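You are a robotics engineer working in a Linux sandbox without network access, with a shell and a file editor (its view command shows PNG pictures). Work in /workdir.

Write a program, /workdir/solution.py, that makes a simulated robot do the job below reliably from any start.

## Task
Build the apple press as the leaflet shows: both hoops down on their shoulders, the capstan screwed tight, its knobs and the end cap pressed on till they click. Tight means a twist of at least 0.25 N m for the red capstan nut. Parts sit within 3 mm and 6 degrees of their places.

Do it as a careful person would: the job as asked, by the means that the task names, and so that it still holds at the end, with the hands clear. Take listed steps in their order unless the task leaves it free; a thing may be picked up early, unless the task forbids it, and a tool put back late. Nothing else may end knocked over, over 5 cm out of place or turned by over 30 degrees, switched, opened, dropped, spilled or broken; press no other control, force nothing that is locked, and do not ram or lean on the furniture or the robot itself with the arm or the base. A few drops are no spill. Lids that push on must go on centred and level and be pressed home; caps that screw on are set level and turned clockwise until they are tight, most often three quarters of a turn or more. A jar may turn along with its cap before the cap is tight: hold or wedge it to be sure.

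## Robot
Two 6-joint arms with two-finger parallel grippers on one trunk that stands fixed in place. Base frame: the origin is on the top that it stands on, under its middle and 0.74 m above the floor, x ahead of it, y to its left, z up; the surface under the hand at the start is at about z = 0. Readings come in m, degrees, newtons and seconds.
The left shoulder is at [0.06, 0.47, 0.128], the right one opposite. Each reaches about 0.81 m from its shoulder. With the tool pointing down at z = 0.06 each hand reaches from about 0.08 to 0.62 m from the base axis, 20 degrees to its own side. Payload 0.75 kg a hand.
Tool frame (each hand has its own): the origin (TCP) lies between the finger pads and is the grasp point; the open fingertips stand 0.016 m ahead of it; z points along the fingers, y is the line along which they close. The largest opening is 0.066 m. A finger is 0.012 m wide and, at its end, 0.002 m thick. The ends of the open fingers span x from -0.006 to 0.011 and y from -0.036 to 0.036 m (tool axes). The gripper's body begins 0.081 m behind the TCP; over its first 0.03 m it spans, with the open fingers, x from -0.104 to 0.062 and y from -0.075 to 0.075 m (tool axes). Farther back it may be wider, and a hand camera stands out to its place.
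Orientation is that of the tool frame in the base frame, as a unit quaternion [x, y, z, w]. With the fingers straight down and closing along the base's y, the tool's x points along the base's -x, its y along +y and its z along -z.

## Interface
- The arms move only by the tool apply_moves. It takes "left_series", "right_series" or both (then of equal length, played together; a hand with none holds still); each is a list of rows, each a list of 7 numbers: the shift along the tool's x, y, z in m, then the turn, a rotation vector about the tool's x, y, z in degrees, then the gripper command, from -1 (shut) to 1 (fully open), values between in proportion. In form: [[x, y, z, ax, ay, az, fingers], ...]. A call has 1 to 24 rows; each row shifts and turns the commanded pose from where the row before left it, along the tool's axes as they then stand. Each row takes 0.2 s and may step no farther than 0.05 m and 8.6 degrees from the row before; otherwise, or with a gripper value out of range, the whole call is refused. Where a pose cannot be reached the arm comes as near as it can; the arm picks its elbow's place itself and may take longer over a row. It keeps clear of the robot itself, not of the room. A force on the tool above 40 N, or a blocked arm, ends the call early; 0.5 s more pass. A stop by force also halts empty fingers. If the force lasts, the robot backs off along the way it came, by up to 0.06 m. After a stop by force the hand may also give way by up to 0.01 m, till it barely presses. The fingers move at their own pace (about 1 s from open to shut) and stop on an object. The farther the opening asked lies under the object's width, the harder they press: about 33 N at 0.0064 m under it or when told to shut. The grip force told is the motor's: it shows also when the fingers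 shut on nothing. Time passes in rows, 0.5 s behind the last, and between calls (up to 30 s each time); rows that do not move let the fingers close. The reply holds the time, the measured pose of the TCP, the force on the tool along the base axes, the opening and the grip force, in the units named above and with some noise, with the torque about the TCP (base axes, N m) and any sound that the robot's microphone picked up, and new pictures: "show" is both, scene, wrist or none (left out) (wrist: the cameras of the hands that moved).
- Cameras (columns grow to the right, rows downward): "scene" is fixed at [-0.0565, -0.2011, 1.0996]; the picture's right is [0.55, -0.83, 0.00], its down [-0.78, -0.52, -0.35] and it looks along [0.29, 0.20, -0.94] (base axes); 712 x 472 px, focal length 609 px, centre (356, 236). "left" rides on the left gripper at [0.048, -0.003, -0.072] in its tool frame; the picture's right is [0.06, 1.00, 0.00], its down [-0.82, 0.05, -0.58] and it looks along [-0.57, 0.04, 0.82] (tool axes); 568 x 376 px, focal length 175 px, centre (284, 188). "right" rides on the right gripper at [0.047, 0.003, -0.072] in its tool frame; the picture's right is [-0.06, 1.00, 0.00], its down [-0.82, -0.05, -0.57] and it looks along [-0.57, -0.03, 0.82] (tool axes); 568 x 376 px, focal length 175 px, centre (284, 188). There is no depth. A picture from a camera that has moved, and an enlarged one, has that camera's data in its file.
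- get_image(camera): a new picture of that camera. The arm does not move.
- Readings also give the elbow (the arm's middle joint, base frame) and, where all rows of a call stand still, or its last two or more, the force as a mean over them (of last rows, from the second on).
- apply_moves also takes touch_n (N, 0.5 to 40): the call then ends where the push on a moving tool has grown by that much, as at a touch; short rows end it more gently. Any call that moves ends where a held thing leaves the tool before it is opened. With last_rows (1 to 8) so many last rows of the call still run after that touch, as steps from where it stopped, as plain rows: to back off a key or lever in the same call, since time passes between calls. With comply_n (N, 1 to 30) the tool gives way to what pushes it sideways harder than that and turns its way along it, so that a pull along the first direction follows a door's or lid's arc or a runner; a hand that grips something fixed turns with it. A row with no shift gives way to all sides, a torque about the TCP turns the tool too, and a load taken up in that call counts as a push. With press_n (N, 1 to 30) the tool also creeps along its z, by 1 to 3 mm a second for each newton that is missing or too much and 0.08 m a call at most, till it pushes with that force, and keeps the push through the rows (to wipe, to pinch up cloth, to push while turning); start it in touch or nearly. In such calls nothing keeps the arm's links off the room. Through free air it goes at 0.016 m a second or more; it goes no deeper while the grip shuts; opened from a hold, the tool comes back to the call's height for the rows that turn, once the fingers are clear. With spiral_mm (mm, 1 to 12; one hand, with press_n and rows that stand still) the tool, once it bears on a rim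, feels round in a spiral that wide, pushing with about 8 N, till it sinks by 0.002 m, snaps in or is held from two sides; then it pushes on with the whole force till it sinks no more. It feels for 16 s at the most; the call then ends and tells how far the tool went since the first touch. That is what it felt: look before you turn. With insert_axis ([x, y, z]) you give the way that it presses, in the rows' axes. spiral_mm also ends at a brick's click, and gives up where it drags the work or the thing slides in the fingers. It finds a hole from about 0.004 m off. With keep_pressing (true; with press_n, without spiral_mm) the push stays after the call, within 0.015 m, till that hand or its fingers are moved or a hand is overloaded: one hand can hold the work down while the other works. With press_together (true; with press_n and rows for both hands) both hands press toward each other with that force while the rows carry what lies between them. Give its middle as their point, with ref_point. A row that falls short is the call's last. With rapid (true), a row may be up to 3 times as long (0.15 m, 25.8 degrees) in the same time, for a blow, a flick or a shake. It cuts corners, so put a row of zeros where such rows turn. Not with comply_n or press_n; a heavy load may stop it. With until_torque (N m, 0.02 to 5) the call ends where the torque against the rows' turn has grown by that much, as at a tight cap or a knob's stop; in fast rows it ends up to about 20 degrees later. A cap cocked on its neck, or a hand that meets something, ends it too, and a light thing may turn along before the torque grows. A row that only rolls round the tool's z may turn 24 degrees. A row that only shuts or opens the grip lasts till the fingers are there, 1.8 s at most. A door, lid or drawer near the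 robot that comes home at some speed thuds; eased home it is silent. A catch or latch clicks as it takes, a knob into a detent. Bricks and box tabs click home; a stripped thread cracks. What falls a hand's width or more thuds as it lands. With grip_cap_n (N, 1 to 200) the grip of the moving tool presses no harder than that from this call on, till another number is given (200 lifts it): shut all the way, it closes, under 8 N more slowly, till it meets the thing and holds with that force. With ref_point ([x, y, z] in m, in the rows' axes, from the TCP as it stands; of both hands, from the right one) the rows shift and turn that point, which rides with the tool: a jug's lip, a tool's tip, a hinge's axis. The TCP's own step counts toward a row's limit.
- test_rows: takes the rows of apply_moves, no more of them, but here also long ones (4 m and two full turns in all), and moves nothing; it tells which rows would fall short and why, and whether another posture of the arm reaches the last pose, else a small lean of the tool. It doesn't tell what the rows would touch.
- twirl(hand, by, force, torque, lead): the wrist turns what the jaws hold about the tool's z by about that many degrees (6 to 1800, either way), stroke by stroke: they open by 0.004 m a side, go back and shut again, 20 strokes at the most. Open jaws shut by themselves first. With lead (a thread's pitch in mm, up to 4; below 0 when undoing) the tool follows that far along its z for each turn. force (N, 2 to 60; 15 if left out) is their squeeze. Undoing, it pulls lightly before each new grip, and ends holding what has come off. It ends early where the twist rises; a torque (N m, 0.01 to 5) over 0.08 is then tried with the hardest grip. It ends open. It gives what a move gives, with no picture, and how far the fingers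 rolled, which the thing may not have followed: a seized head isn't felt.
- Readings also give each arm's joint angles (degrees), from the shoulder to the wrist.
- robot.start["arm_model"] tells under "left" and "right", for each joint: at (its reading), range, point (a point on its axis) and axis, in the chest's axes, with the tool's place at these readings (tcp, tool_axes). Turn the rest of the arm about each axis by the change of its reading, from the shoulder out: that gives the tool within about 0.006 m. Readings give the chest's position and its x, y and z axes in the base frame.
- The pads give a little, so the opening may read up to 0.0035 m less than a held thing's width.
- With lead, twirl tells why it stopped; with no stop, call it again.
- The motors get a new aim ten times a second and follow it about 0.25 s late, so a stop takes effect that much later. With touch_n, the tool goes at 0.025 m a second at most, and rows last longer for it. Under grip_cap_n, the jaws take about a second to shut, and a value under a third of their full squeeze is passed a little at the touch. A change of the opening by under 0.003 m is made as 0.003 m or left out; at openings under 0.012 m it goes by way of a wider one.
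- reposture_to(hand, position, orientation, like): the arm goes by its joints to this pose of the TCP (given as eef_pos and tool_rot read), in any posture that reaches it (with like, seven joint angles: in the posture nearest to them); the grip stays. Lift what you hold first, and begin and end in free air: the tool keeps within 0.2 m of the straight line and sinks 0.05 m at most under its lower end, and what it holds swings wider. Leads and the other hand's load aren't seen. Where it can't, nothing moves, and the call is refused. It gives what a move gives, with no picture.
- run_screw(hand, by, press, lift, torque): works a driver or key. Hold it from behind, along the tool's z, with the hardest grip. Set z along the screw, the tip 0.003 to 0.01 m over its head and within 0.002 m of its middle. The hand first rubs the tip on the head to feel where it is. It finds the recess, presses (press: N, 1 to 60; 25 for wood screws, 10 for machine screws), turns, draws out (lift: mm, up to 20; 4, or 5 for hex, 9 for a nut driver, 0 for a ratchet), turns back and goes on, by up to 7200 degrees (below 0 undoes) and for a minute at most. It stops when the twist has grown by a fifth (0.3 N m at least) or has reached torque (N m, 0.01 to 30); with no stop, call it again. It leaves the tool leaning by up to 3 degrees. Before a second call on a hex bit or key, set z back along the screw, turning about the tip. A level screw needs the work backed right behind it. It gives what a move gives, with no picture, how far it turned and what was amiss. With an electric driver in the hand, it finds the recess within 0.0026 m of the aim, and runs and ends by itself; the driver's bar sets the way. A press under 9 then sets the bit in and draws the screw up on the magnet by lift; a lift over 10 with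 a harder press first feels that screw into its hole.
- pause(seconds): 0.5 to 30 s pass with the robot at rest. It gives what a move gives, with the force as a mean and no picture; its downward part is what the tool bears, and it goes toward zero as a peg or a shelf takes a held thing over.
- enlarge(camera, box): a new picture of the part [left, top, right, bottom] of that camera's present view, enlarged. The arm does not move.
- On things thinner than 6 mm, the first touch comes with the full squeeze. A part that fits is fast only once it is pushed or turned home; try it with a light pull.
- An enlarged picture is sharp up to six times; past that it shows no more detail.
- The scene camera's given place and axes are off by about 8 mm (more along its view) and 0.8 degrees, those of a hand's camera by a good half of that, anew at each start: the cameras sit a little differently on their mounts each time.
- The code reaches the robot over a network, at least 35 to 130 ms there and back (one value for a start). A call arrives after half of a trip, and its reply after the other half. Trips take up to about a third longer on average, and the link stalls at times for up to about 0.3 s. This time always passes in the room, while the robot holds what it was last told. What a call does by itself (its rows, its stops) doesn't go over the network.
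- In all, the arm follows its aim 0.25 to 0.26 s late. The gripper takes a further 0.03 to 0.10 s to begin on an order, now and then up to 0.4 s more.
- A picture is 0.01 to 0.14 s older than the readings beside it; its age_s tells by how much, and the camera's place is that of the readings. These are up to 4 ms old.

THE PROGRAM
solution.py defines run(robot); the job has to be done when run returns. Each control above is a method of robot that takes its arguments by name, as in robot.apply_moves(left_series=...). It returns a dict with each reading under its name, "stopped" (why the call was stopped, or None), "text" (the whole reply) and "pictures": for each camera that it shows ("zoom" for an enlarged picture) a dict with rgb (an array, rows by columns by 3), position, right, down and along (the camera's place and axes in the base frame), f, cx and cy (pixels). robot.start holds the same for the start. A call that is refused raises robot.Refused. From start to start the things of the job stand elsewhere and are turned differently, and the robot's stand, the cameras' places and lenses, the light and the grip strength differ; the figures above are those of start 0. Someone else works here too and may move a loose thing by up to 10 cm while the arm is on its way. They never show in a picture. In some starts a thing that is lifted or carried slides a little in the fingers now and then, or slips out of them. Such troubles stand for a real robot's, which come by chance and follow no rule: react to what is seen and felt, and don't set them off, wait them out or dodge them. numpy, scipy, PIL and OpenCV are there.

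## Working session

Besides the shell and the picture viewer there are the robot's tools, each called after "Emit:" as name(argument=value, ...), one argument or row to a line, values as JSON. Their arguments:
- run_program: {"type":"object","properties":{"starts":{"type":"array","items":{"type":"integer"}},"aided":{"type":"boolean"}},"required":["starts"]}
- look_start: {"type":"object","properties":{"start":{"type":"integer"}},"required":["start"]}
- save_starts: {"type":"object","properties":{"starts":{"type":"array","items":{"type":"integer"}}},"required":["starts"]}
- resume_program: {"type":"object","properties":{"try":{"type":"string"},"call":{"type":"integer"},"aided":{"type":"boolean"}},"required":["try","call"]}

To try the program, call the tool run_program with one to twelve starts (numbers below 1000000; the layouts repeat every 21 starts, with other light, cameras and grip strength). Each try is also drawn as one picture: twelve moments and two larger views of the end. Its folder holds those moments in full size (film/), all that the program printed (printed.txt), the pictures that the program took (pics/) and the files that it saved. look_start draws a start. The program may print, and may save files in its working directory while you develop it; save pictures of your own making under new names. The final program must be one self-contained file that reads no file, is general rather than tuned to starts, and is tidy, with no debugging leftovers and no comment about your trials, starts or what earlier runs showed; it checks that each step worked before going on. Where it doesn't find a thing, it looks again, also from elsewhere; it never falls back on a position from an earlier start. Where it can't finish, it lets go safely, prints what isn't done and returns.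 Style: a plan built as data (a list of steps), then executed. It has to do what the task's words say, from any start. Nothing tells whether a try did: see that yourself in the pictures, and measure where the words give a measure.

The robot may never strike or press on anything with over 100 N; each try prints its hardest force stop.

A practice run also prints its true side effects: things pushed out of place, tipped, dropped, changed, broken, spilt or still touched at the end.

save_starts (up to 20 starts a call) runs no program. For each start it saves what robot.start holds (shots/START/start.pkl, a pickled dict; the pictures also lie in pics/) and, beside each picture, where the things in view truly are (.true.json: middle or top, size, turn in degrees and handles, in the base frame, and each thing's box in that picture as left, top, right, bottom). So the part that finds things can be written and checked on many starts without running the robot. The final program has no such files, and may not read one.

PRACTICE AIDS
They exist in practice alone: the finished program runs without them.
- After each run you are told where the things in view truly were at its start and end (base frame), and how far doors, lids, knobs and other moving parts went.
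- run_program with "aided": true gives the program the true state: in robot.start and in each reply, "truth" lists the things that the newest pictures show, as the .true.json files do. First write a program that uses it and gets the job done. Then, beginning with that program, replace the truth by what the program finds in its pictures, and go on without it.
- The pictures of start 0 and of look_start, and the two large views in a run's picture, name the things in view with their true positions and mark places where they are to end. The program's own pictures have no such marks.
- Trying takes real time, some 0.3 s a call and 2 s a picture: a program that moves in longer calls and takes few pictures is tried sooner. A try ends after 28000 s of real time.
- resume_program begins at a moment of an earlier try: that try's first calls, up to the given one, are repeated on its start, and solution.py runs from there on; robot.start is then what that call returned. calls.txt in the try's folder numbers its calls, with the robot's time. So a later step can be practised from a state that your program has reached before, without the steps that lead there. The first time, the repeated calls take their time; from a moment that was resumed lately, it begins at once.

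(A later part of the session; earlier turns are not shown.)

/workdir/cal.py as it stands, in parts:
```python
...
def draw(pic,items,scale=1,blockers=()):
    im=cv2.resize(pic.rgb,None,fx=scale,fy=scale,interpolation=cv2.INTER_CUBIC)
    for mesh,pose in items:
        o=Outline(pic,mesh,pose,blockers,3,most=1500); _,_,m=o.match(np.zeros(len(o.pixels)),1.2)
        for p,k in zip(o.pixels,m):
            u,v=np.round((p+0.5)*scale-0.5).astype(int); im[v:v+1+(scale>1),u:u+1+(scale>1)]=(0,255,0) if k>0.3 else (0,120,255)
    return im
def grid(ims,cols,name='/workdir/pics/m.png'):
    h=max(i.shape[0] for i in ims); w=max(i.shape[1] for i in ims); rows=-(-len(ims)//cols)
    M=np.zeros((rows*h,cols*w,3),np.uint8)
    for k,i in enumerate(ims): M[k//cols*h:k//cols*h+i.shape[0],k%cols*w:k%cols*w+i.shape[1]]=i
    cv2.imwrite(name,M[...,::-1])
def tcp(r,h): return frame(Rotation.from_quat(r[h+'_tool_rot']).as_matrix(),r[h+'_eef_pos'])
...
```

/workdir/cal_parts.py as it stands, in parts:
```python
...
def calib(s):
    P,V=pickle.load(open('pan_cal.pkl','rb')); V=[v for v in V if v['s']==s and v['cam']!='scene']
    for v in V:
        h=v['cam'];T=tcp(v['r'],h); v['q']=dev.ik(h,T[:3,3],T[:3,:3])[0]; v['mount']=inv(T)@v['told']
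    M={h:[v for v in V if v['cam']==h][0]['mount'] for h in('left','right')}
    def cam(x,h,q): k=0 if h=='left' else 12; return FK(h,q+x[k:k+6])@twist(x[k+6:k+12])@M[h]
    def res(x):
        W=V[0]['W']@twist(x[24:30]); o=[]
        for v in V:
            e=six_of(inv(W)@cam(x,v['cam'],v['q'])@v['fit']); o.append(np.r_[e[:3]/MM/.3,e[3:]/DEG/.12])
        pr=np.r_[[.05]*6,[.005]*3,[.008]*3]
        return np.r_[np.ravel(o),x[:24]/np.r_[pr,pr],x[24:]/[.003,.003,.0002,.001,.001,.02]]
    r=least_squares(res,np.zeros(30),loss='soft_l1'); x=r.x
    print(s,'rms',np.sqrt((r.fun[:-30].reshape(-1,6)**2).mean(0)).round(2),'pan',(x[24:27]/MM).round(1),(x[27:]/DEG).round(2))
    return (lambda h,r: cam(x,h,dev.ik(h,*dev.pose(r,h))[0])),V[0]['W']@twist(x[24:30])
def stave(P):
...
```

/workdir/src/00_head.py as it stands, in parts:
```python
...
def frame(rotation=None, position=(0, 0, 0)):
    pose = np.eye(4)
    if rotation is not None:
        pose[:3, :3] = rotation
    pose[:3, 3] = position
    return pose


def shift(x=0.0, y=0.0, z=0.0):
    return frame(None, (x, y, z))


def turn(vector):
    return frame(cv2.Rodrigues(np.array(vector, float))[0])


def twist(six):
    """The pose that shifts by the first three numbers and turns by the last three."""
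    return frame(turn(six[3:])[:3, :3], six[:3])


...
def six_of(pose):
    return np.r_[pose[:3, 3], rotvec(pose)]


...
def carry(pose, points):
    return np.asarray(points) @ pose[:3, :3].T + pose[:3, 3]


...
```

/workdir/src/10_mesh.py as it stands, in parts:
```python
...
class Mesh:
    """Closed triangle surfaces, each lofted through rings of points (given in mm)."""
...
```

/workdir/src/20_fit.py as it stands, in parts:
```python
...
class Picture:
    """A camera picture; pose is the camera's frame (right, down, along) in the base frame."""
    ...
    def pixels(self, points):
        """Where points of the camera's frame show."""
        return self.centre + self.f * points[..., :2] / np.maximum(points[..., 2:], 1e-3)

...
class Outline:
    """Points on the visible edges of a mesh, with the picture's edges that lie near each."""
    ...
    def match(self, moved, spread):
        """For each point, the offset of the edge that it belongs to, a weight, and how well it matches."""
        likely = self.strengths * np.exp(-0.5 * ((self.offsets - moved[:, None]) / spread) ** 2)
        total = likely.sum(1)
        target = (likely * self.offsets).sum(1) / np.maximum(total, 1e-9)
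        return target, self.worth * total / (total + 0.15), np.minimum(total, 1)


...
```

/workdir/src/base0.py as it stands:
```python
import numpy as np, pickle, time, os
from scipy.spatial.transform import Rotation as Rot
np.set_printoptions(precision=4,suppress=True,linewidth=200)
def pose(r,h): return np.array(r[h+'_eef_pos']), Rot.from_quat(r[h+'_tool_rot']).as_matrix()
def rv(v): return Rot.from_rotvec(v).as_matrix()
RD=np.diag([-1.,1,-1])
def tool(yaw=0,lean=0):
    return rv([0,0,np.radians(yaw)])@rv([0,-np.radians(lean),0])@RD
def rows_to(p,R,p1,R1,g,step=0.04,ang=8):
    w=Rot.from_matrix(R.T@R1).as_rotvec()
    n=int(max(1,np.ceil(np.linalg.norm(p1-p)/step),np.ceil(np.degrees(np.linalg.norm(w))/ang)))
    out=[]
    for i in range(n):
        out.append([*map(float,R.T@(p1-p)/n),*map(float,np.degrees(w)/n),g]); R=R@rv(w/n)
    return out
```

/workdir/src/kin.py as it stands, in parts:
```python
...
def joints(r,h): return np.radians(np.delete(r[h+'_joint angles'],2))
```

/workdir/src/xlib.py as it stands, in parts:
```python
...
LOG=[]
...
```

View /workdir/start0/pics/000_scene.png

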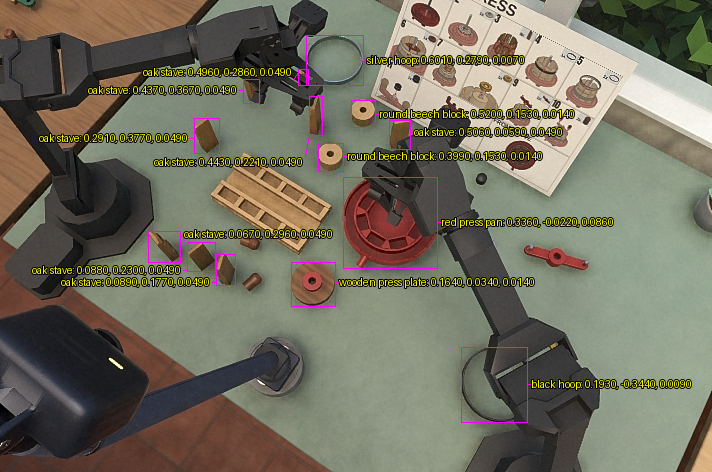

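View /workdir/pics/ov0.png

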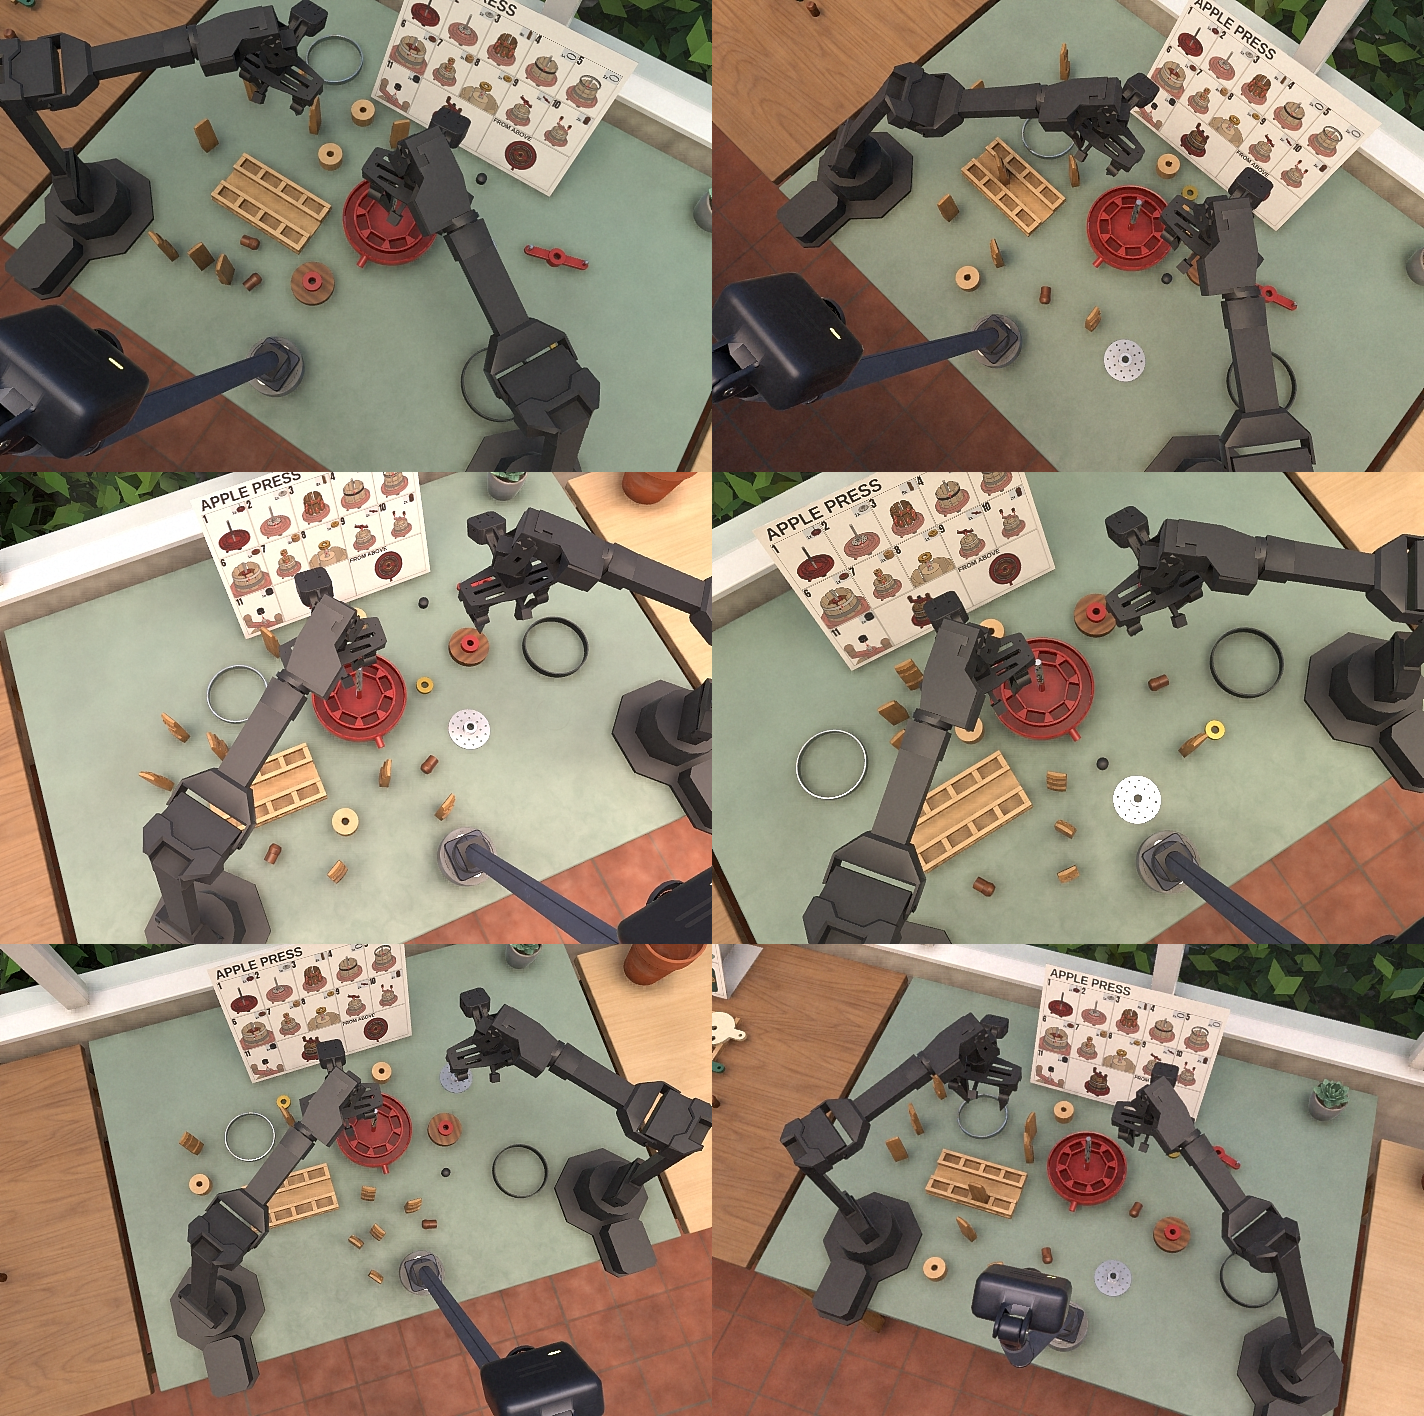

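```bash
cd /workdir && cat solution.py | sed -n 90,135p; ls runs runs/008_start8 runs/007_start4; ls shots/0 shots/0/pics; python3 -c "
import json;d=json.load(open('shots/0/pics/000_scene.true.json'));print(json.dumps(d)[:1500])"; nproc; python3 -V; python3 -c "import scipy,numpy,cv2;print(scipy.__version__,numpy.__version__,cv2.__version__)"
```

```text
    return c
def campic(a):
    p,R=pose(a.r,a.h); p0,R0=pose(a.robot.start,a.h); c=a.robot.start['pictures'][a.h]
    return dict(position=p+R@R0.T@(c['position']-p0),f=c['f'],cx=c['cx'],cy=c['cy'],**{k:R@R0.T@c[k] for k in('right','down','along')})
def run(robot):
    rng=np.random.default_rng(1)
    L,R=Arm(robot,'left'),Arm(robot,'right')
    for a in (L,R):
        a.go([*a.p[:2],max(a.p[2],0.25)]); a.park()
    c=snap(robot,L,'scene',tag='scene'); truth=LOG[-1]['truth']
    pan=np.array([t for t in truth if 'pan' in t['name']][0]['centre'])*[1,1,0]+[0.01,0,0]
    snap(robot,L,'scene',proj(c,pan+[0,0,0.04]),4,'pan')
    def back(uv,z):
        d=c['along']+c['right']*(uv[0]-c['cx'])/c['f']+c['down']*(uv[1]-c['cy'])/c['f']; return c['position']+d*(z-c['position'][2])/d[2]
    T=[('knob',back((253,342),.01),R),('cap',back((489,405),.01),R),('capstan',back((376,394),.015),R),('knob',back((467,373),.01),R)]
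    for t in truth:
        for k in ('drain','black','silver','wooden','washer'):
            if k in t['name']: T.append((k,np.array(t['centre']),L if t['centre'][1]>0 else R))
        if 'block' in t['name'] and t['centre'][0]>0.5: T.append(('block',np.array(t['centre']),L))
        if 'stave' in t['name']:
            snap(robot,L,'scene',proj(c,t['centre']),6,'stave',P=np.array(t['centre']))
            if t['centre'][0]>0.5 or t['centre'][0]<0.09: T.append(('stave',np.array(t['centre']),L))
    T=T[1:]
    for a in (R,L):
      for name,P,arm in T:
        if arm is not a: continue
        snap(robot,L,'scene',proj(c,P),6,name,P=P) if False else None
        n=0
        for i in range(3000):
            if n>=(6 if name in('knob','cap','capstan','stave') else 3): break
            az=a.az(P); yaw=rng.uniform(-160,160); lean=rng.uniform(-10,40) if n%2 else 0
            Rm=tool(az+yaw,lean); look=Rm@np.array([-0.2,0,1]); look/=np.linalg.norm(look)
            p=P-look*rng.uniform(0.08,0.2)
            low=0.2 if np.linalg.norm(p[:2]-pan[:2])<0.13 else 0.13 if a is L or p[1]>-0.12 else 0.07
            if p[2]<low or not ok(a.h,p,Rm) or np.linalg.norm(p[:2])<0.2 or p[0]>0.53: continue
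            n+=1
            if np.linalg.norm(p-a.p)>0.05 and a.p[2]<0.19 and ok(a.h,[*a.p[:2],0.2],a.R): a.go([*a.p[:2],0.2])
            if p[2]<0.2 and ok(a.h,[*p[:2],0.2],Rm): a.jgo([*p[:2],0.2],Rm)
            a.jgo(p,Rm)
            d=np.linalg.norm(campic(a)['position']-P); size={'knob':.04,'cap':.03,'washer':.04,'block':.06}.get(name,0.12)
            snap(robot,a,a.h,proj(campic(a),P),float(np.clip(376/175*d/(size+0.06),1.2,6)),name,P=P)
      a.jgo(a.p+[0,0,0.05],a.R) if ok(a.h,a.p+[0,0,0.05],a.R) else None
      a.park()
    for name,P,arm in T:
        if name!='stave': snap(robot,L,'scene',proj(c,P),6,name,P=P)
    pickle.dump(LOG,open('log.pkl','wb'))
runs:
002_start1
003_start1
004_start0
005_start0
006_start0
007_start4
007_start6
007_start8
008_start8

runs/007_start4:
calls.txt
film
film.png
log.pkl
pics
printed.txt
solution.py

runs/008_start8:
calls.txt
film
film.png
log.pkl
pics
printed.txt
solution.py
shots/0:
pics
start.pkl

shots/0/pics:
000_left.json
000_left.png
000_left.true.json
000_right.json
000_right.png
000_right.true.json
000_scene.json
000_scene.png
000_scene.true.json
{"time_s": 0.0, "things": [{"name": "red press pan", "centre": [0.336, -0.022, 0.086], "size": [0.184, 0.205, 0.172], "yaw": -89.0, "tilt": 0, "foot_top_z": [0.0, 0.172], "box": [343, 177, 437, 268]}, {"name": "oak stave", "centre": [0.291, 0.377, 0.049], "size": [0.032, 0.019, 0.097], "yaw": -13.0, "tilt": 0, "foot_top_z": [0.0, 0.097], "box": [194, 118, 219, 153]}, {"name": "oak stave", "centre": [0.496, 0.286, 0.049], "size": [0.032, 0.019, 0.097], "yaw": 32.0, "tilt": 0, "foot_top_z": [0.0, 0.097], "box": [298, 69, 308, 85]}, {"name": "oak stave", "centre": [0.088, 0.23, 0.049], "size": [0.032, 0.019, 0.097], "yaw": -15.0, "tilt": 0, "foot_top_z": [0.0, 0.097], "box":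 [187, 242, 215, 271]}, {"name": "oak stave", "centre": [0.067, 0.296, 0.049], "size": [0.032, 0.019, 0.097], "yaw": -106.0, "tilt": 0, "foot_top_z": [0.0, 0.097], "box": [148, 231, 180, 262]}, {"name": "oak stave", "centre": [0.506, 0.059, 0.049], "size": [0.032, 0.019, 0.097], "yaw": -46.0, "tilt": 0, "foot_top_z": [0.0, 0.097], "box": [389, 120, 410, 149]}, {"name": "oak stave", "centre": [0.443, 0.221, 0.049], "size": [0.032, 0.019, 0.097], "yaw": 20.0, "tilt": 0, "foot_top_z": [0.0, 0.097], "box": [309, 96, 322, 135]}, {"name": "oak stave", "centre": [0.437, 0.367, 0.049], "size": [0.032, 0.019, 0.097], "yaw": -173.0, "tilt": 0, "foot_top_z": [0.0, 0.097], "box": [243, 79, 259, 103]}, {"name": "oak stave", "centre": [0.089, 0.177, 0.049], "size": [0.032, 0.019, 0.097], "yaw": 21.0, "tilt": 0, "foot_top_z
2
Python 3.13.15
1.16.1 2.3.5 4.12.0
```

```bash
cd /workdir && cat > t1.py <<'E'
from cal import *
ims=[]
for s in (4,8):
    for e in pickle.load(open(f'runs/007_start{s}/log.pkl','rb')):
        if e['tag']=='fing' and e['cam']=='left':
            im=e['pic']['rgb']; ims.append((255*(im/255.)**0.55).astype(np.uint8)); print(e['pic']['f'],e['pic']['cx'],e['pic']['cy'],im.shape,e['r']['left_opening'])
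grid(ims,3)
E
python3 t1.py
```

```text
350.4 284.0 164.0 (376, 568, 3) 0.066
350.4 284.0 164.0 (376, 568, 3) 0.033
350.4 284.0 164.0 (376, 568, 3) 0.0
350.4 284.0 164.0 (376, 568, 3) 0.0661
350.4 284.0 164.0 (376, 568, 3) 0.0331
350.4 284.0 164.0 (376, 568, 3) 0.0
```

View /workdir/pics/m.png

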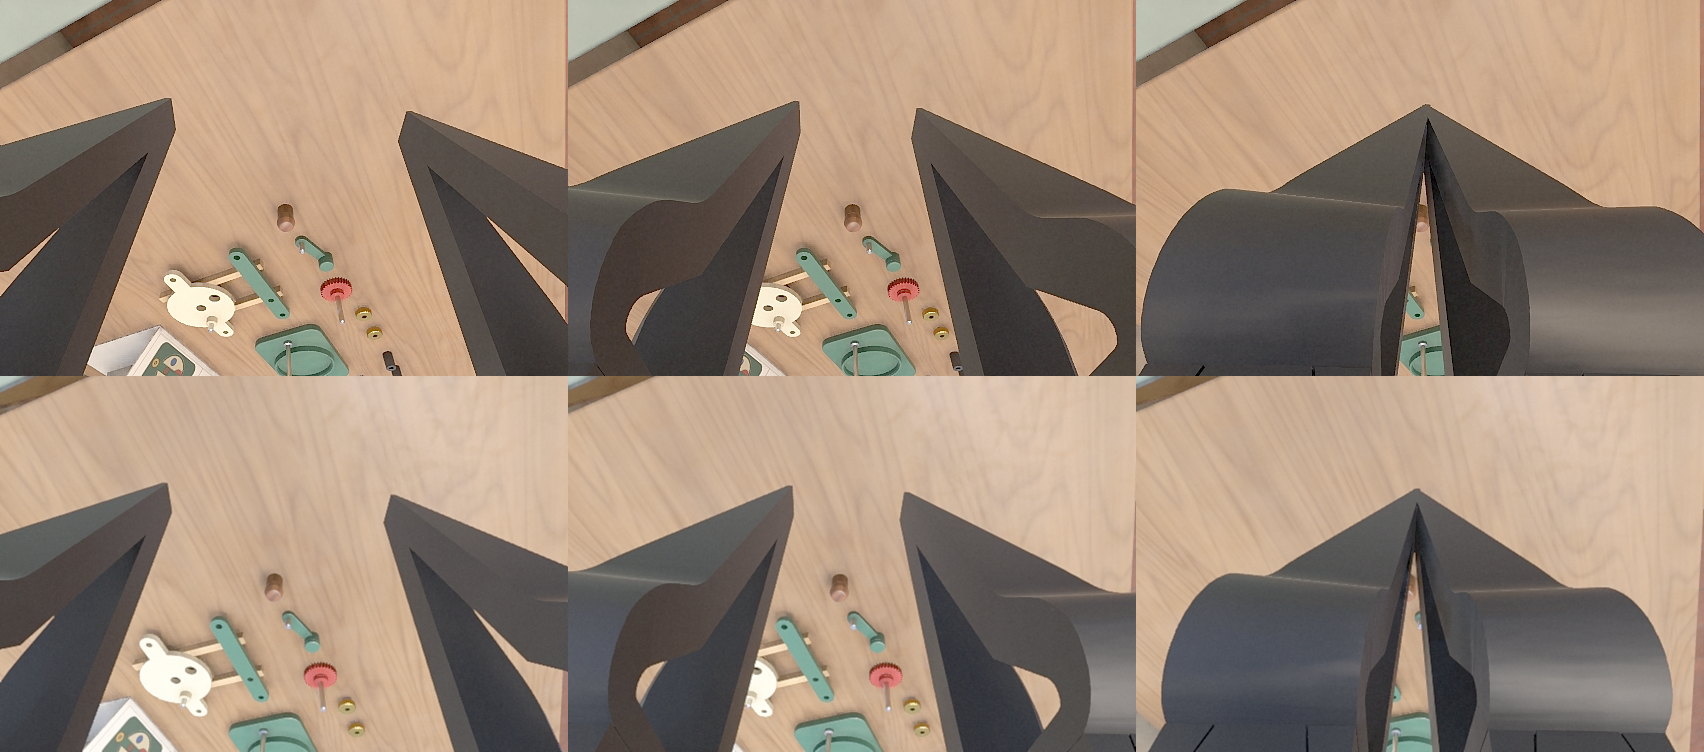

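```bash
cd /workdir && cat > cal_fing.py <<'E'
from cal import *
import cal_parts as cp, dev
def fmesh(P,opening):
    out=[]
    for s in (1,-1):
        rings=[]
        for d in (0,70):
            y=d*P['slant']/100+opening*500+P['gap']; z=P['zt']-d; x0=P['x0']-d*P['s0']/100; x1=P['x1']+d*P['s1']/100; t=P['t0']+d*P['st']/100
            rings.append([(x0,s*y,z),(x1,s*y,z),(x1,s*(y+t),z),(x0,s*(y+t),z)])
        out.append((rings,False,'black'))
    return Mesh(*out)
P=dict(slant=8,x0=-1,x1=9,zt=14.5,t0=1,s0=35,s1=30,st=35,gap=0)
views=[]
for s in (4,6,8):
    cam,W=cp.calib(s)
    PP,V=pickle.load(open('pan_cal.pkl','rb'))
    for e in pickle.load(open(f'runs/007_start{s}/log.pkl','rb')):
        if e['tag']=='fing' and e['r'][e['cam']+'_opening']>0.02:
            pic=Picture(e['pic']); h=e['cam']; nominal=inv(tcp(e['r'],h))@pic.told
            k=0 if h=='left' else 12; m=cam.x[k+6:k+12]
            views.append(dict(pic=pic,o=e['r'][h+'_opening'],s=s,h=h,T=twist(m)@nominal,m=np.zeros(6)))
free=list(P)
for reach in (24,16,10,6,4,3):
    O=[Outline(v['pic'],fmesh(P,v['o']),inv(twist(v['m'])@v['T']),[],reach) for v in views]
    n=len(free)
    def mv(d):
        Q={k:P[k]+a for k,a in zip(free,d)}; out=[]
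        for i,(v,o) in enumerate(zip(views,O)):
            V=fmesh(Q,v['o']).points; p=V[o.ends[:,0]]*(1-o.share)+V[o.ends[:,1]]*o.share
            m=v['m']+d[n+i//2*6:n+i//2*6+6]*np.r_[[MM]*3,[.3*DEG]*3]
            out.append(((v['pic'].pixels(carry(inv(twist(m)@v['T']),p))-o.pixels)*o.across).sum(1))
        return out
    N=n+36; J=np.stack([np.concatenate(mv(0.01*e))/0.01 for e in np.eye(N)],1); d=np.zeros(N)
    x0=np.r_[np.zeros(n),np.concatenate([v['m']/np.r_[[MM]*3,[.3*DEG]*3] for v in views[::2]])]; F=np.diag(np.r_[np.full(n,.02),np.full(36,4.)])
    near=np.concatenate([o.points[:,2]>-0.022 for o in O])
    for sp in np.geomspace(reach/2,max(.8,reach/8),10):
        now=mv(d); t,w,_=(np.concatenate(a) for a in zip(*[o.match(k,sp) for o,k in zip(O,now)])); w=w*near/(1+sp)**2
        d+=np.linalg.solve((J.T*w)@J+F,(J.T*w)@(t-np.concatenate(now))-F@(x0+d))
    P={k:P[k]+a for k,a in zip(free,d)}
    for i,v in enumerate(views): v['m']=v['m']+d[n+i//2*6:n+i//2*6+6]*np.r_[[MM]*3,[.3*DEG]*3]
    print({k:round(float(a),2) for k,a in P.items()})
for v in views[::2]: print(v['s'],v['h'],(v['m'][:3]/MM).round(1),(v['m'][3:]/DEG).round(2))
grid([draw(v['pic'],[(fmesh(P,v['o']),inv(twist(v['m'])@v['T']))]) for v in (views[0],views[1],views[10])],3)
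E
sed -i 's/    return (lambda h,r: cam(x,h,dev.ik(h,\*dev.pose(r,h))\[0\])),V/    f=lambda h,r: cam(x,h,dev.ik(h,*dev.pose(r,h))[0]); f.x=x\n    return f,V/' cal_parts.py && python3 cal_fing.py
```

```text
4 rms [0.97 0.9  1.04 0.68 0.76 0.61] pan [-1.8  0.5 -0.2] [-0.03 -0.07 -0.1 ]
6 rms [1.4  1.22 1.56 0.8  0.85 0.58] pan [-1.3  1.4  0.1] [-0.02 -0.09  0.07]
8 rms [1.14 1.22 1.53 1.05 0.78 0.89] pan [-2.1  4.2 -0. ] [-0.08  0.11  0.88]
{'slant': 11.19, 'x0': -1.85, 'x1': 8.96, 'zt': 14.43, 't0': -2.85, 's0': 39.32, 's1': 24.35, 'st': 14.78, 'gap': -0.17}
{'slant': 11.48, 'x0': -1.69, 'x1': 8.63, 'zt': 14.43, 't0': -0.1, 's0': 40.38, 's1': 25.83, 'st': 15.37, 'gap': -0.11}
{'slant': 9.97, 'x0': -1.81, 'x1': 8.61, 'zt': 14.61, 't0': -0.0, 's0': 36.41, 's1': 21.77, 'st': 28.59, 'gap': -0.16}
{'slant': 9.22, 'x0': -1.93, 'x1': 8.52, 'zt': 14.81, 't0': 0.04, 's0': 34.27, 's1': 19.23, 'st': 36.62, 'gap': -0.16}
{'slant': 9.19, 'x0': -1.88, 'x1': 8.47, 'zt': 14.7, 't0': 0.31, 's0': 34.26, 's1': 19.25, 'st': 36.43, 'gap': -0.15}
{'slant': 9.23, 'x0': -1.87, 'x1': 8.41, 'zt': 14.68, 't0': 0.53, 's0': 34.35, 's1': 19.49, 'st': 35.64, 'gap': -0.16}
4 left [ 0.7  0.1 -0. ] [ 0.16 -0.03  0.1 ]
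4 right [ 0.4 -0.1  0.2] [-0.13  0.02 -0.35]
6 left [ 0.3 -0.3 -0.4] [ 0.02 -0.03 -0.11]
6 right [-0.5  0.2 -1.1] [-0.05 -0.04  0.17]
8 left [-1.   0.1  0.4] [0.09 0.04 0.02]
8 right [0.1 0.7 1. ] [-0.06  0.02  0.29]
```

View /workdir/pics/m.png

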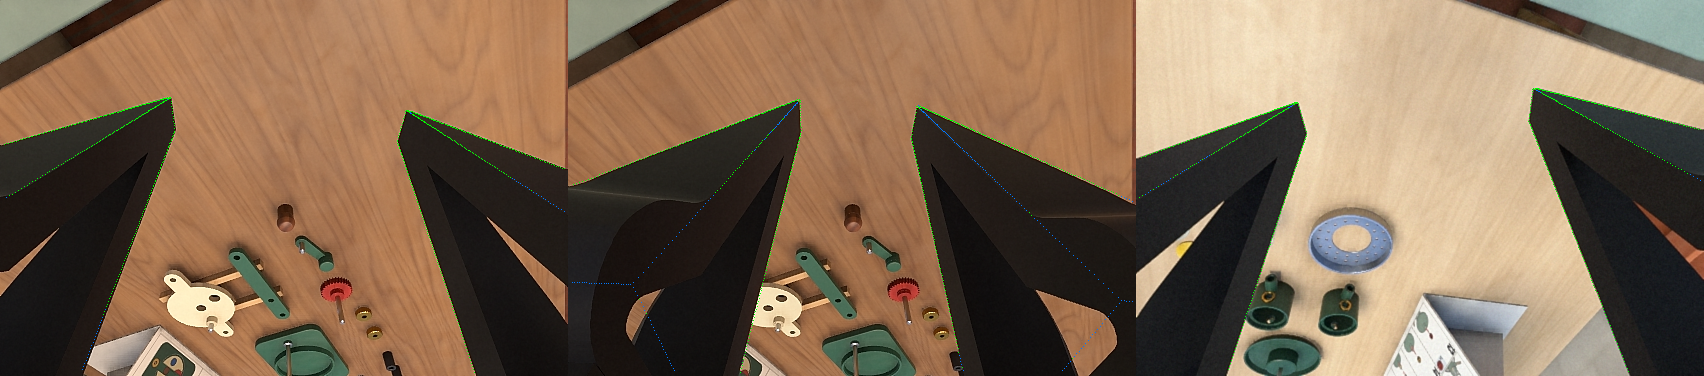

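```bash
cd /workdir
python3 -c "
import pickle,numpy as np
np.set_printoptions(precision=7)
r=pickle.load(open('shots/3/start.pkl','rb'))
for k,v in r.items():
    if k not in('pictures','arm_model'): print(k,repr(v)[:600])
print({k:v for k,v in r['pictures']['left'].items() if k!='rgb'})
"; tail -5 runs/008_start8/calls.txt | cut -c1-300; cat runs/008_start8/printed.txt | tail
```

```text
stopped None
text 'time: 0.0\nleft_eef_pos: [0.3357, 0.1075, 0.2276]\nleft_tool_rot: [0.004, 1.0, 0.009, -0.007]\nleft_ft_force: [-0.1, 0.3, 0.4]\nleft_ft_torque: [0.02, -0.02, 0.0]\nleft_opening: 0.066\nleft_grip_force: 0.1\nleft_joint angles: [52.7, 20.9, 0.0, 61.4, 0.1, 99.0, 52.3]\nleft_elbow: [0.158, 0.3399, 0.3869]\nright_eef_pos: [0.318, -0.153, 0.2286]\nright_tool_rot: [-0.004, 1.0, -0.008, -0.006]\nright_ft_force: [-0.6, 0.2, -0.4]\nright_ft_torque: [0.04, 0.04, 0.01]\nright_opening: 0.066\nright_grip_force: 0.0\nright_joint angles: [50.9, 10.5, 0.0, 76.4, 0.0, 94.3, 50.5]\nright_elbow: [0.132, -0.3819
time 0.0
left_eef_pos [0.3357, 0.1075, 0.2276]
left_tool_rot [0.004, 1.0, 0.009, -0.007]
left_ft_force [-0.1, 0.3, 0.4]
left_ft_torque [0.02, -0.02, 0.0]
left_opening 0.066
left_grip_force 0.1
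left_joint angles [52.7, 20.9, 0.0, 61.4, 0.1, 99.0, 52.3]
left_elbow [0.158, 0.3399, 0.3869]
right_eef_pos [0.318, -0.153, 0.2286]
right_tool_rot [-0.004, 1.0, -0.008, -0.006]
right_ft_force [-0.6, 0.2, -0.4]
right_ft_torque [0.04, 0.04, 0.01]
right_opening 0.066
right_grip_force 0.0
right_joint angles [50.9, 10.5, 0.0, 76.4, 0.0, 94.3, 50.5]
right_elbow [0.132, -0.3819, 0.4119]
chest position [0.0, -0.0001, 0.1279]
chest axes [[1.0, 0.0004, 0.0], [-0.0004, 1.0, 0.0], [0.0, 0.0, 1.0]]
{'position': array([0.2894, 0.1031, 0.2998]), 'right': array([-0.054 ,  0.9984,  0.0173]), 'down': array([0.8243, 0.0348, 0.5651]), 'along': array([ 0.5636,  0.0448, -0.8249]), 'f': 175.2, 'cx': 284.0, 'cy': 188.0, 'age_s': 0.043}
190 250.1 s enlarge
191 250.1 s enlarge
192 250.2 s enlarge
193 250.2 s enlarge
194 250.3 s enlarge
```

```bash
cd /workdir && mkdir -p old && mv src/base0.py src/kin.py src/xlib.py old/ && cat > src/30_arm.py <<'E'


# ---------------------------------------------------------------- arms

WIDEST = 0.066
UPPER_ARM, FOREARM, HAND = np.array([0.06, 0, 0.3]), 0.3, 0.2
LOWEST = np.radians([-168, -98, 2, -160, 12, -168])
HIGHEST = np.radians([168, 66, 170, 160, 121, 168])
PLAY = np.radians([0.15, 0.55, 0.35, 0.1, 0.1, 0.3])


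class Trouble(Exception):
    """A step didn't work out; it may be tried again."""


class Arm:
    """One arm. Joints are those that it reads; poses are true ones, as far as errors is known."""

    def __init__(self, robot, side):
        self.robot, self.side = robot, side
        self.sign = 1 if side == 'right' else -1
        self.shoulder = np.array([0.06, -0.47 * self.sign, 0.128])
        self.errors = np.zeros(15)      # joint offsets, the camera's place on the hand, the base's shift
        self.fingers = WIDEST
        self.read(robot.start)
        self.aim = self.joints
        first = Picture(robot.start['pictures'][side])
        self.lens, self.mount = first, inv(self.nominal(self.joints)) @ first.told

    def links(self, joints):
        """The elbow, the wrist and the tool's pose for each row of joint angles."""
        q = np.atleast_2d(joints) * [self.sign, 1, 1, self.sign, 1, self.sign]
        fore = Rotation.from_euler('ZY', np.c_[q[:, 0], q[:, 1] + q[:, 2]])
        elbow = self.shoulder + Rotation.from_euler('ZY', q[:, :2]).apply(UPPER_ARM)
        wrist = elbow + fore.apply(FOREARM * Z)
        tool = np.tile(np.eye(4), (len(q), 1, 1))
        tool[:, :3, :3] = (fore * Rotation.from_euler('ZYZ', q[:, 3:])).as_matrix()
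        tool[:, :3, 3] = wrist + HAND * tool[:, :3, 2]
        return elbow, wrist, tool

    def nominal(self, joints):
        tools = self.links(joints)[2]
        return tools if np.ndim(joints) > 1 else tools[0]

    def solve(self, poses):
        """The joint angles for nominal poses; NaN where the arm is too short."""
        reach = poses[..., :3, 3] - HAND * poses[..., :3, 2] - self.shoulder
        upper, bend = np.linalg.norm(UPPER_ARM), np.arctan2(UPPER_ARM[0], UPPER_ARM[2])
        cosine = ((reach ** 2).sum(-1) - upper ** 2 - FOREARM ** 2) / (2 * upper * FOREARM)
        elbow = np.arccos(np.clip(cosine, -1, 1))
        swing = np.arctan2(reach[..., 1], reach[..., 0])
        lift = (np.arctan2(np.hypot(reach[..., 0], reach[..., 1]), reach[..., 2]) - bend
                - np.arctan2(FOREARM * np.sin(elbow), upper + FOREARM * np.cos(elbow)))
        fore = Rotation.from_euler('ZY', np.stack([swing, lift + elbow + bend], -1)).as_matrix()
        m = np.swapaxes(fore, -1, -2) @ poses[..., :3, :3]
        q = np.stack([swing, lift, elbow + bend, np.arctan2(m[..., 1, 2], m[..., 0, 2]),
                      np.arccos(np.clip(m[..., 2, 2], -1, 1)), np.arctan2(m[..., 2, 1], -m[..., 2, 0])], -1)
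        return np.where(cosine[..., None] < 1, q * [self.sign, 1, 1, self.sign, 1, self.sign], np.nan)

    def tool(self, joints=None, errors=None):
        errors = self.errors if errors is None else errors
        return shift(*errors[12:]) @ self.nominal((self.joints if joints is None else joints) + errors[:6])

    def camera(self, joints=None, errors=None):
        errors = self.errors if errors is None else errors
        return self.tool(joints, errors) @ twist(errors[6:12]) @ self.mount

    def joints_for(self, poses):
        return self.solve(shift(*-self.errors[12:]) @ poses) - self.errors[:6]

    @staticmethod
    def allows(joints, spare=0.0):
        """Whether the joints lie in their ranges, with the elbow bent by this much more than it must be."""
        return ((joints > LOWEST) & (joints < HIGHEST)).all(-1) & (joints[..., 2] > 19 * DEG + spare)

    def read(self, reply):
        self.reply = reply
        pose = frame(Rotation.from_quat(reply[self.side + '_tool_rot']).as_matrix(), reply[self.side + '_eef_pos'])
        self.joints = self.solve(pose)
        if np.isnan(self.joints).any() or self.joints[2] < 16 * DEG or self.joints[4] < 8 * DEG:
            self.joints = np.radians(np.delete(reply[self.side + '_joint angles'], 2))
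        self.opening = reply[self.side + '_opening']
        self.force = np.array(reply.get(self.side + '_mean force', reply[self.side + '_ft_force']))
        self.torque = np.array(reply[self.side + '_ft_torque'])

    def send(self, aims, **options):
        """Takes the motors' aim through these joint angles, a row each; returns why it stopped, if it did."""
        for first in range(0, len(aims), 24):
            poses = self.nominal(np.vstack([self.aim, aims[first:first + 24]]))
            steps = [six_of(inv(a) @ b) for a, b in zip(poses, poses[1:])]
            rows = [[*map(float, np.r_[s[:3], s[3:] / DEG]), 2 * self.fingers / WIDEST - 1] for s in steps]
            self.read(self.robot.apply_moves(**{self.side + '_series': rows}, **options))
            self.aim = self.joints if self.reply['stopped'] else np.array(aims[first:first + 24][-1])
            if self.reply['stopped']:
                return self.reply['stopped']
        return None
E
cat > build.py <<'E'
import sys,glob
# python3 build.py [extra files...] : src modules (+ extras) -> solution.py
upto=[a for a in sys.argv[1:] if a.isdigit()]
mods=[f for f in sorted(glob.glob('/workdir/src/[0-9]*.py')) if not upto or int(f.split('/')[-1][:2])<=int(upto[0])]
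open('/workdir/solution.py','w').write(''.join(open(f).read() for f in mods+[a for a in sys.argv[1:] if not a.isdigit()]))
E
mkdir -p x && cat > x/play.py <<'E'

import pickle
def run(robot):
    rng=np.random.default_rng(0); LOG=[]
    np.set_printoptions(precision=2,suppress=True,linewidth=200)
    def down(az,lean): return turn(az*DEG*Z)@turn((180-lean)*DEG*Y)
    L,R=Arm(robot,'left'),Arm(robot,'right')
    def jgo(a,q,n=None,tag='',**k):
        n=n or int(max(np.abs(q-a.aim).max()/(3*DEG),1))+1
        st=a.send(np.linspace(a.aim,q,n+1)[1:],**k); LOG.append((tag,a.side,q.copy(),a.joints.copy(),a.force,a.torque,a.reply['time'],st)); return st
    for a in (L,R):
        jgo(a,a.solve(shift(z=0.05)@a.nominal(a.joints)))
    q=L.solve(shift(0.16,0.69,0.29)@down(65,0)); jgo(L,q)
    a=R
    for name,p,az,lean in (('far',(0.33,-0.05,0.22),57,30),('near',(0.3,-0.4,0.15),16,0)):
        q0=a.solve(shift(*p)@down(az,lean)); jgo(a,q0,tag='go')
        for i in range(45):
            sc=(1.5,0.7,0.3)[i%3]
            jgo(a,q0+np.clip(a.aim-q0+rng.normal(size=6)*sc*DEG,-3*DEG,3*DEG),n=2 if i<30 else 6,tag=name)
            if i%9==0:
                a.read(robot.pause(seconds=2)); LOG.append(('pause',a.side,a.aim.copy(),a.joints.copy(),a.force,a.torque,a.reply['time'],None))
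    def wiggle(tag):
        q0=a.aim.copy()
        for s in (1,-1,1,-1): jgo(a,q0+s*1.5*DEG*np.array([1,-1,-1,1,1,1]),n=3,tag=tag)
    # touch the table
    for opt in (dict(touch_n=5),dict(),dict(press_n=8)):
        jgo(a,a.solve(shift(0.3,-0.4,0.09)@down(16,0)),tag='go'); wiggle('w0')
        jgo(a,a.solve(shift(0.3,-0.4,0.045)@down(16,0)),tag='go')
        if 'press_n' in opt: st=jgo(a,a.aim,n=15,tag='press',**opt); print(opt,st,a.reply['text'])
        elif opt: st=jgo(a,a.solve(shift(0.3,-0.4,-0.015)@down(16,0)),n=12,tag='touch',**opt); print(opt,st,a.reply['text'])
        else:
            for z in np.arange(0.04,-0.02,-0.005):
                jgo(a,a.solve(shift(0.3,-0.4,z)@down(16,0)),n=2,tag='lean'); print(round(z,3),a.reply['right_eef_pos'],a.force,a.torque)
        if opt: a.aim=a.joints
        a.read(robot.pause(seconds=1)); print(a.reply['right_eef_pos'],a.force)
        jgo(a,a.solve(shift(z=0.07)@a.nominal(a.aim)),tag='up'); wiggle('w1')
    a.read(robot.reposture_to(hand='right',position=[0.3,-0.3,0.2],orientation=[0,1,0,0])); print(a.reply['text'])
    a.aim=a.solve(shift(0.3,-0.3,0.2)@down(0,0)); wiggle('w2')
    pickle.dump(LOG,open('log.pkl','wb'))
E
python3 build.py x/play.py && python3 - <<'E'
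import pickle
exec(open('/workdir/solution.py').read())
class Rb: pass
np.set_printoptions(precision=2,suppress=True,linewidth=200)
for s in range(0,20,3):
    r=Rb(); r.start=pickle.load(open(f'/workdir/shots/{s}/start.pkl','rb'))
    for h in ('left','right'):
        a=Arm(r,h); print(s,h,a.joints/DEG-np.delete(r.start[h+'_joint angles'],2),a.mount[:3,3]*1000)
E
```

```text
0 left [-0.01 -0.11  0.01  0.04  0.04 -0.05] [ 47.88  -2.52 -71.78]
0 right [ 0.02 -0.1   0.1  -0.11 -0.02  0.06] [ 47.28   2.9  -70.49]
3 left [ 0.04 -0.08  0.02 -0.09  0.06 -0.02] [ 47.28  -3.48 -71.62]
3 right [-0.02 -0.1   0.08 -0.05 -0.04 -0.08] [ 47.33   2.84 -70.69]
6 left [ 0.03 -0.07  0.01  0.01  0.04 -0.04] [ 47.29  -2.53 -71.69]
6 right [-0.01 -0.02 -0.    0.02  0.06 -0.05] [ 47.52   3.14 -70.49]
9 left [-0.03  0.03 -0.07 -0.01  0.15  0.02] [ 48.09  -2.59 -71.79]
9 right [ 0.07  0.11 -0.31 -0.06  0.23  0.12] [ 47.62   2.27 -70.29]
12 left [ 0.07 -0.25  0.39 -0.1  -0.16  0.01] [ 47.39  -2.74 -71.79]
12 right [-0.11 -0.06 -0.02  0.03 -0.03 -0.13] [ 47.78   3.08 -70.97]
15 left [ 0.02 -0.13  0.06  0.03 -0.09  0.01] [ 47.85  -2.63 -71.88]
15 right [-0.09 -0.06  0.07  0.11  0.04  0.02] [ 47.52   2.84 -70.66]
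18 left [-0.03 -0.05  0.02 -0.02  0.03  0.02] [ 47.89  -2.54 -71.9 ]
18 right [-0.02 -0.1  -0.01 -0.07 -0.04 -0.07] [ 47.53   3.04 -70.89]
```

Emit:
run_program(
  starts=[0,5],
)

```text
start 0: the program ran to its end; ended at 240 s after 161 calls; force stops 5, the hardest at 62 N; side effects: none; picture: runs/009_start0/film.png
truly, at the start (base frame, m): red press pan middle [0.336, -0.022, 0.086], turned -89.0 degrees; oak stave middle [0.291, 0.377, 0.049], turned -13.0 degrees; oak stave middle [0.496, 0.286, 0.049], turned 32.0 degrees; oak stave middle [0.088, 0.23, 0.049], turned -15.0 degrees; oak stave middle [0.067, 0.296, 0.049], turned -106.0 degrees; oak stave middle [0.506, 0.059, 0.049], turned -46.0 degrees; oak stave middle [0.443, 0.221, 0.049], turned 20.0 degrees; oak stave middle [0.437, 0.367, 0.049], turned -173.0 degrees; oak stave middle [0.089, 0.177, 0.049], turned 21.0 degrees; steel drain plate middle [0.392, -0.188, 0.009], turned -73.0 degrees; black hoop middle [0.193, -0.344, 0.009], turned -8.0 degrees; silver hoop middle [0.601, 0.279, 0.007], turned 1.0 degrees; wooden press plate middle [0.164, 0.034, 0.014], turned -90.0 degrees; round beech block middle [0.399, 0.153, 0.014], turned -130.0 degrees; round beech block middle [0.52, 0.153, 0.014], turned 174.0 degrees; brass thrust washer middle [0.316, -0.403, 0.005], turned -103.0 degrees
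truly, at the end (base frame, m): red press pan middle [0.336, -0.022, 0.086], turned -89.0 degrees; oak stave middle [0.291, 0.377, 0.049], turned -13.0 degrees; oak stave middle [0.496, 0.286, 0.049], turned 32.0 degrees; oak stave middle [0.088, 0.23, 0.049], turned -15.0 degrees; oak stave middle [0.067, 0.296, 0.049], turned -106.0 degrees; oak stave middle [0.506, 0.059, 0.049], turned -46.0 degrees; oak stave middle [0.443, 0.221, 0.049], turned 20.0 degrees; oak stave middle [0.437, 0.367, 0.049], turned -173.0 degrees; oak stave middle [0.089, 0.177, 0.049], turned 21.0 degrees; steel drain plate middle [0.392, -0.188, 0.009], turned -73.0 degrees; black hoop middle [0.193, -0.344, 0.009], turned -8.0 degrees; silver hoop middle [0.601, 0.279, 0.007], turned 1.0 degrees; wooden press plate middle [0.164, 0.034, 0.014], turned -90.0 degrees; round beech block middle [0.399, 0.153, 0.014], turned -130.0 degrees; round beech block middle [0.52, 0.153, 0.014], turned 174.0 degrees; brass thrust washer middle [0.245, -0.456, 0.005], turned -106.0 degrees
5  0.07]
0.035 [0.3024, -0.3999, 0.0376] [-0.2 -0.8  1.8] [-0.03  0.02  0.07]
0.03 [0.3018, -0.4, 0.0321] [ 1.4 -0.7  1.2] [-0.03  0.    0.06]
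0.025 [0.3028, -0.3996, 0.0277] [ 0.7 -0.5  1.6] [-0.02  0.04  0.04]
0.02 [0.3029, -0.3994, 0.0221] [0.  0.5 2. ] [-0.04  0.04  0.02]
0.015 [0.3027, -0.3995, 0.0178] [0.5 0.1 2.2] [-0.04  0.04  0.02]
0.01 [0.3026, -0.3994, 0.0165] [-4.  -2.6 19. ] [0.49 0.42 0.2 ]
0.005 [0.3027, -0.3994, 0.0166] [-0.7 -1.3  4.9] [0.14 0.1  0.06]
0.0 [0.3028, -0.3994, 0.0165] [-0.4 -1.   4.4] [0.11 0.07 0.03]
-0.005 [0.303, -0.3994, 0.0165] [ 0.3 -0.7  3.5] [0.05 0.09 0.07]
-0.01 [0.3033, -0.3993, 0.0164] [ 1.3 -0.3  2.6] [0.06 0.07 0.06]
-0.015 [0.3034, -0.3992, 0.0163] [-1.2 -0.8  4.7] [0.12 0.15 0.09]
[0.3034, -0.3993, 0.0163] [-0.48 -0.87  4.29]
{'press_n': 8} None time: 225.2
left_eef_pos: [0.1585, 0.6904, 0.2841]
left_tool_rot: [-0.537, 0.843, -0.014, -0.004]
left_ft_force: [0.0, 0.7, 0.9]
left_mean force: [0.05, 0.05, -0.02]
left_ft_torque: [-0.03, 0.03, 0.0]
left_opening: 0.0661
left_grip_force: 0.1
left_joint angles: [-66.8, -20.5, 0.0, 100.2, 1.1, 101.6, -1.6]
left_elbow: [0.041, 0.4252, 0.4301]
right_eef_pos: [0.3021, -0.4003, 0.0166]
right_tool_rot: [-0.136, 0.991, -0.001, 0.005]
right_ft_force: [1.3, -0.6, 2.7]
right_mean force: [-0.18, -1.26, 5.56]
right_ft_torque: [0.14, 0.0, 0.0]
right_opening: 0.0658
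right_grip_force: 0.1
right_joint angles: [16.2, -3.6, 0.0, 139.3, -0.2, 43.8, 0.6]
right_elbow: [0.0991, -0.4589, 0.4309]
right joints allow a turn about the tool's z of: [170.0, -170.0]
chest position: [0.0001, 0.0001, 0.128]
chest axes: [[1.0, 0.0, 0.0], [0.0, 1.0, -0.0001], [0.0, 0.0001, 1.0]]
stops so far: 5, the hardest at 62 N
[0.3021, -0.4003, 0.0167] [ 1.17 -0.84  2.12]
time: 235.0
left_eef_pos: [0.1585, 0.6904, 0.2841]
left_tool_rot: [-0.537, 0.843, -0.014, -0.004]
left_ft_force: [-0.3, -0.2, -0.6]
left_ft_torque: [-0.01, 0.0, 0.0]
left_opening: 0.0661
left_grip_force: 0.1
left_joint angles: [-66.8, -20.5, 0.0, 100.2, 1.1, 101.6, -1.6]
left_elbow: [0.041, 0.4252, 0.4301]
right_eef_pos: [0.2981, -0.3033, 0.1921]
right_tool_rot: [-0.001, 1.0, -0.007, -0.008]
right_ft_force: [-1.9, -1.7, -2.0]
right_ft_torque: [-0.02, -0.06, 0.09]
right_opening: 0.0661
right_grip_force: 0.0
right_joint angles: [35.1, -11.6, 0.0, 109.7, -0.1, 83.2, 34.9]
right_elbow: [0.0579, -0.4709, 0.4339]
chest position: [0.0001, 0.0001, 0.128]
chest axes: [[1.0, 0.0, 0.0], [0.0, 1.0, 0.0], [0.0, 0.0, 1.0]]
stops so far: 5, the hardest at 62 N

start 5: the program crashed; ended at 2 s after 1 calls; force stops 0; side effects: none; picture: runs/009_start5/film.png
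truly, at the start (base frame, m): red press pan middle [0.351, 0.061, 0.086], turned -91.0 degrees; oak stave middle [0.458, 0.472, 0.049], turned 52.0 degrees; oak stave middle [0.219, 0.27, 0.057], turned -90.0 degrees; oak stave middle [0.133, 0.265, 0.049], turned -114.0 degrees; oak stave middle [0.268, 0.495, 0.049], turned -50.0 degrees; oak stave middle [0.415, 0.219, 0.049], turned -7.0 degrees; oak stave middle [0.36, 0.201, 0.049], turned -160.0 degrees; oak stave middle [0.349, 0.485, 0.049], turned 44.0 degrees; steel drain plate middle [0.136, -0.069, 0.009], turned -33.0 degrees; black hoop middle [0.226, -0.354, 0.009], turned -92.0 degrees; silver hoop middle [0.428, 0.347, 0.007], turned -92.0 degrees; wooden press plate middle [0.27, -0.166, 0.014], turned 86.0 degrees; round beech block middle [0.033, 0.305, 0.014], turned 45.0 degrees; round beech block middle [0.495, 0.161, 0.014], turned -94.0 degrees; brass thrust washer middle [0.478, -0.119, 0.005], turned -126.0 degrees; red capstan nut middle [0.501, -0.22, 0.016], turned -109.0 degrees
truly, at the end (base frame, m): red press pan middle [0.351, 0.061, 0.086], turned -91.0 degrees; oak stave middle [0.458, 0.472, 0.049], turned 52.0 degrees; oak stave middle [0.219, 0.27, 0.057], turned -90.0 degrees; oak stave middle [0.133, 0.265, 0.049], turned -114.0 degrees; oak stave middle [0.268, 0.495, 0.049], turned -50.0 degrees; oak stave middle [0.415, 0.219, 0.049], turned -7.0 degrees; oak stave middle [0.36, 0.201, 0.049], turned -160.0 degrees; oak stave middle [0.349, 0.485, 0.049], turned 44.0 degrees; steel drain plate middle [0.136, -0.069, 0.009], turned -33.0 degrees; black hoop middle [0.226, -0.354, 0.009], turned -92.0 degrees; silver hoop middle [0.428, 0.347, 0.007], turned -92.0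 degrees; wooden press plate middle [0.27, -0.166, 0.014], turned 86.0 degrees; round beech block middle [0.033, 0.305, 0.014], turned 45.0 degrees; round beech block middle [0.495, 0.161, 0.014], turned -94.0 degrees; brass thrust washer middle [0.478, -0.119, 0.005], turned -126.0 degrees; red capstan nut middle [0.501, -0.22, 0.016], turned -109.0 degrees
Traceback (most recent call last):
  File "solution.py", line 428, in run
    jgo(a,a.solve(shift(z=0.05)@a.nominal(a.joints)))
    ~~~^^^^^^^^^^^^^^^^^^^^^^^^^^^^^^^^^^^^^^^^^^^^^^
  File "solution.py", line 425, in jgo
    n=n or int(max(np.abs(q-a.aim).max()/(3*DEG),1))+1
           ~~~^^^^^^^^^^^^^^^^^^^^^^^^^^^^^^^^^^^^^^
ValueError: cannot convert float NaN to integer
```

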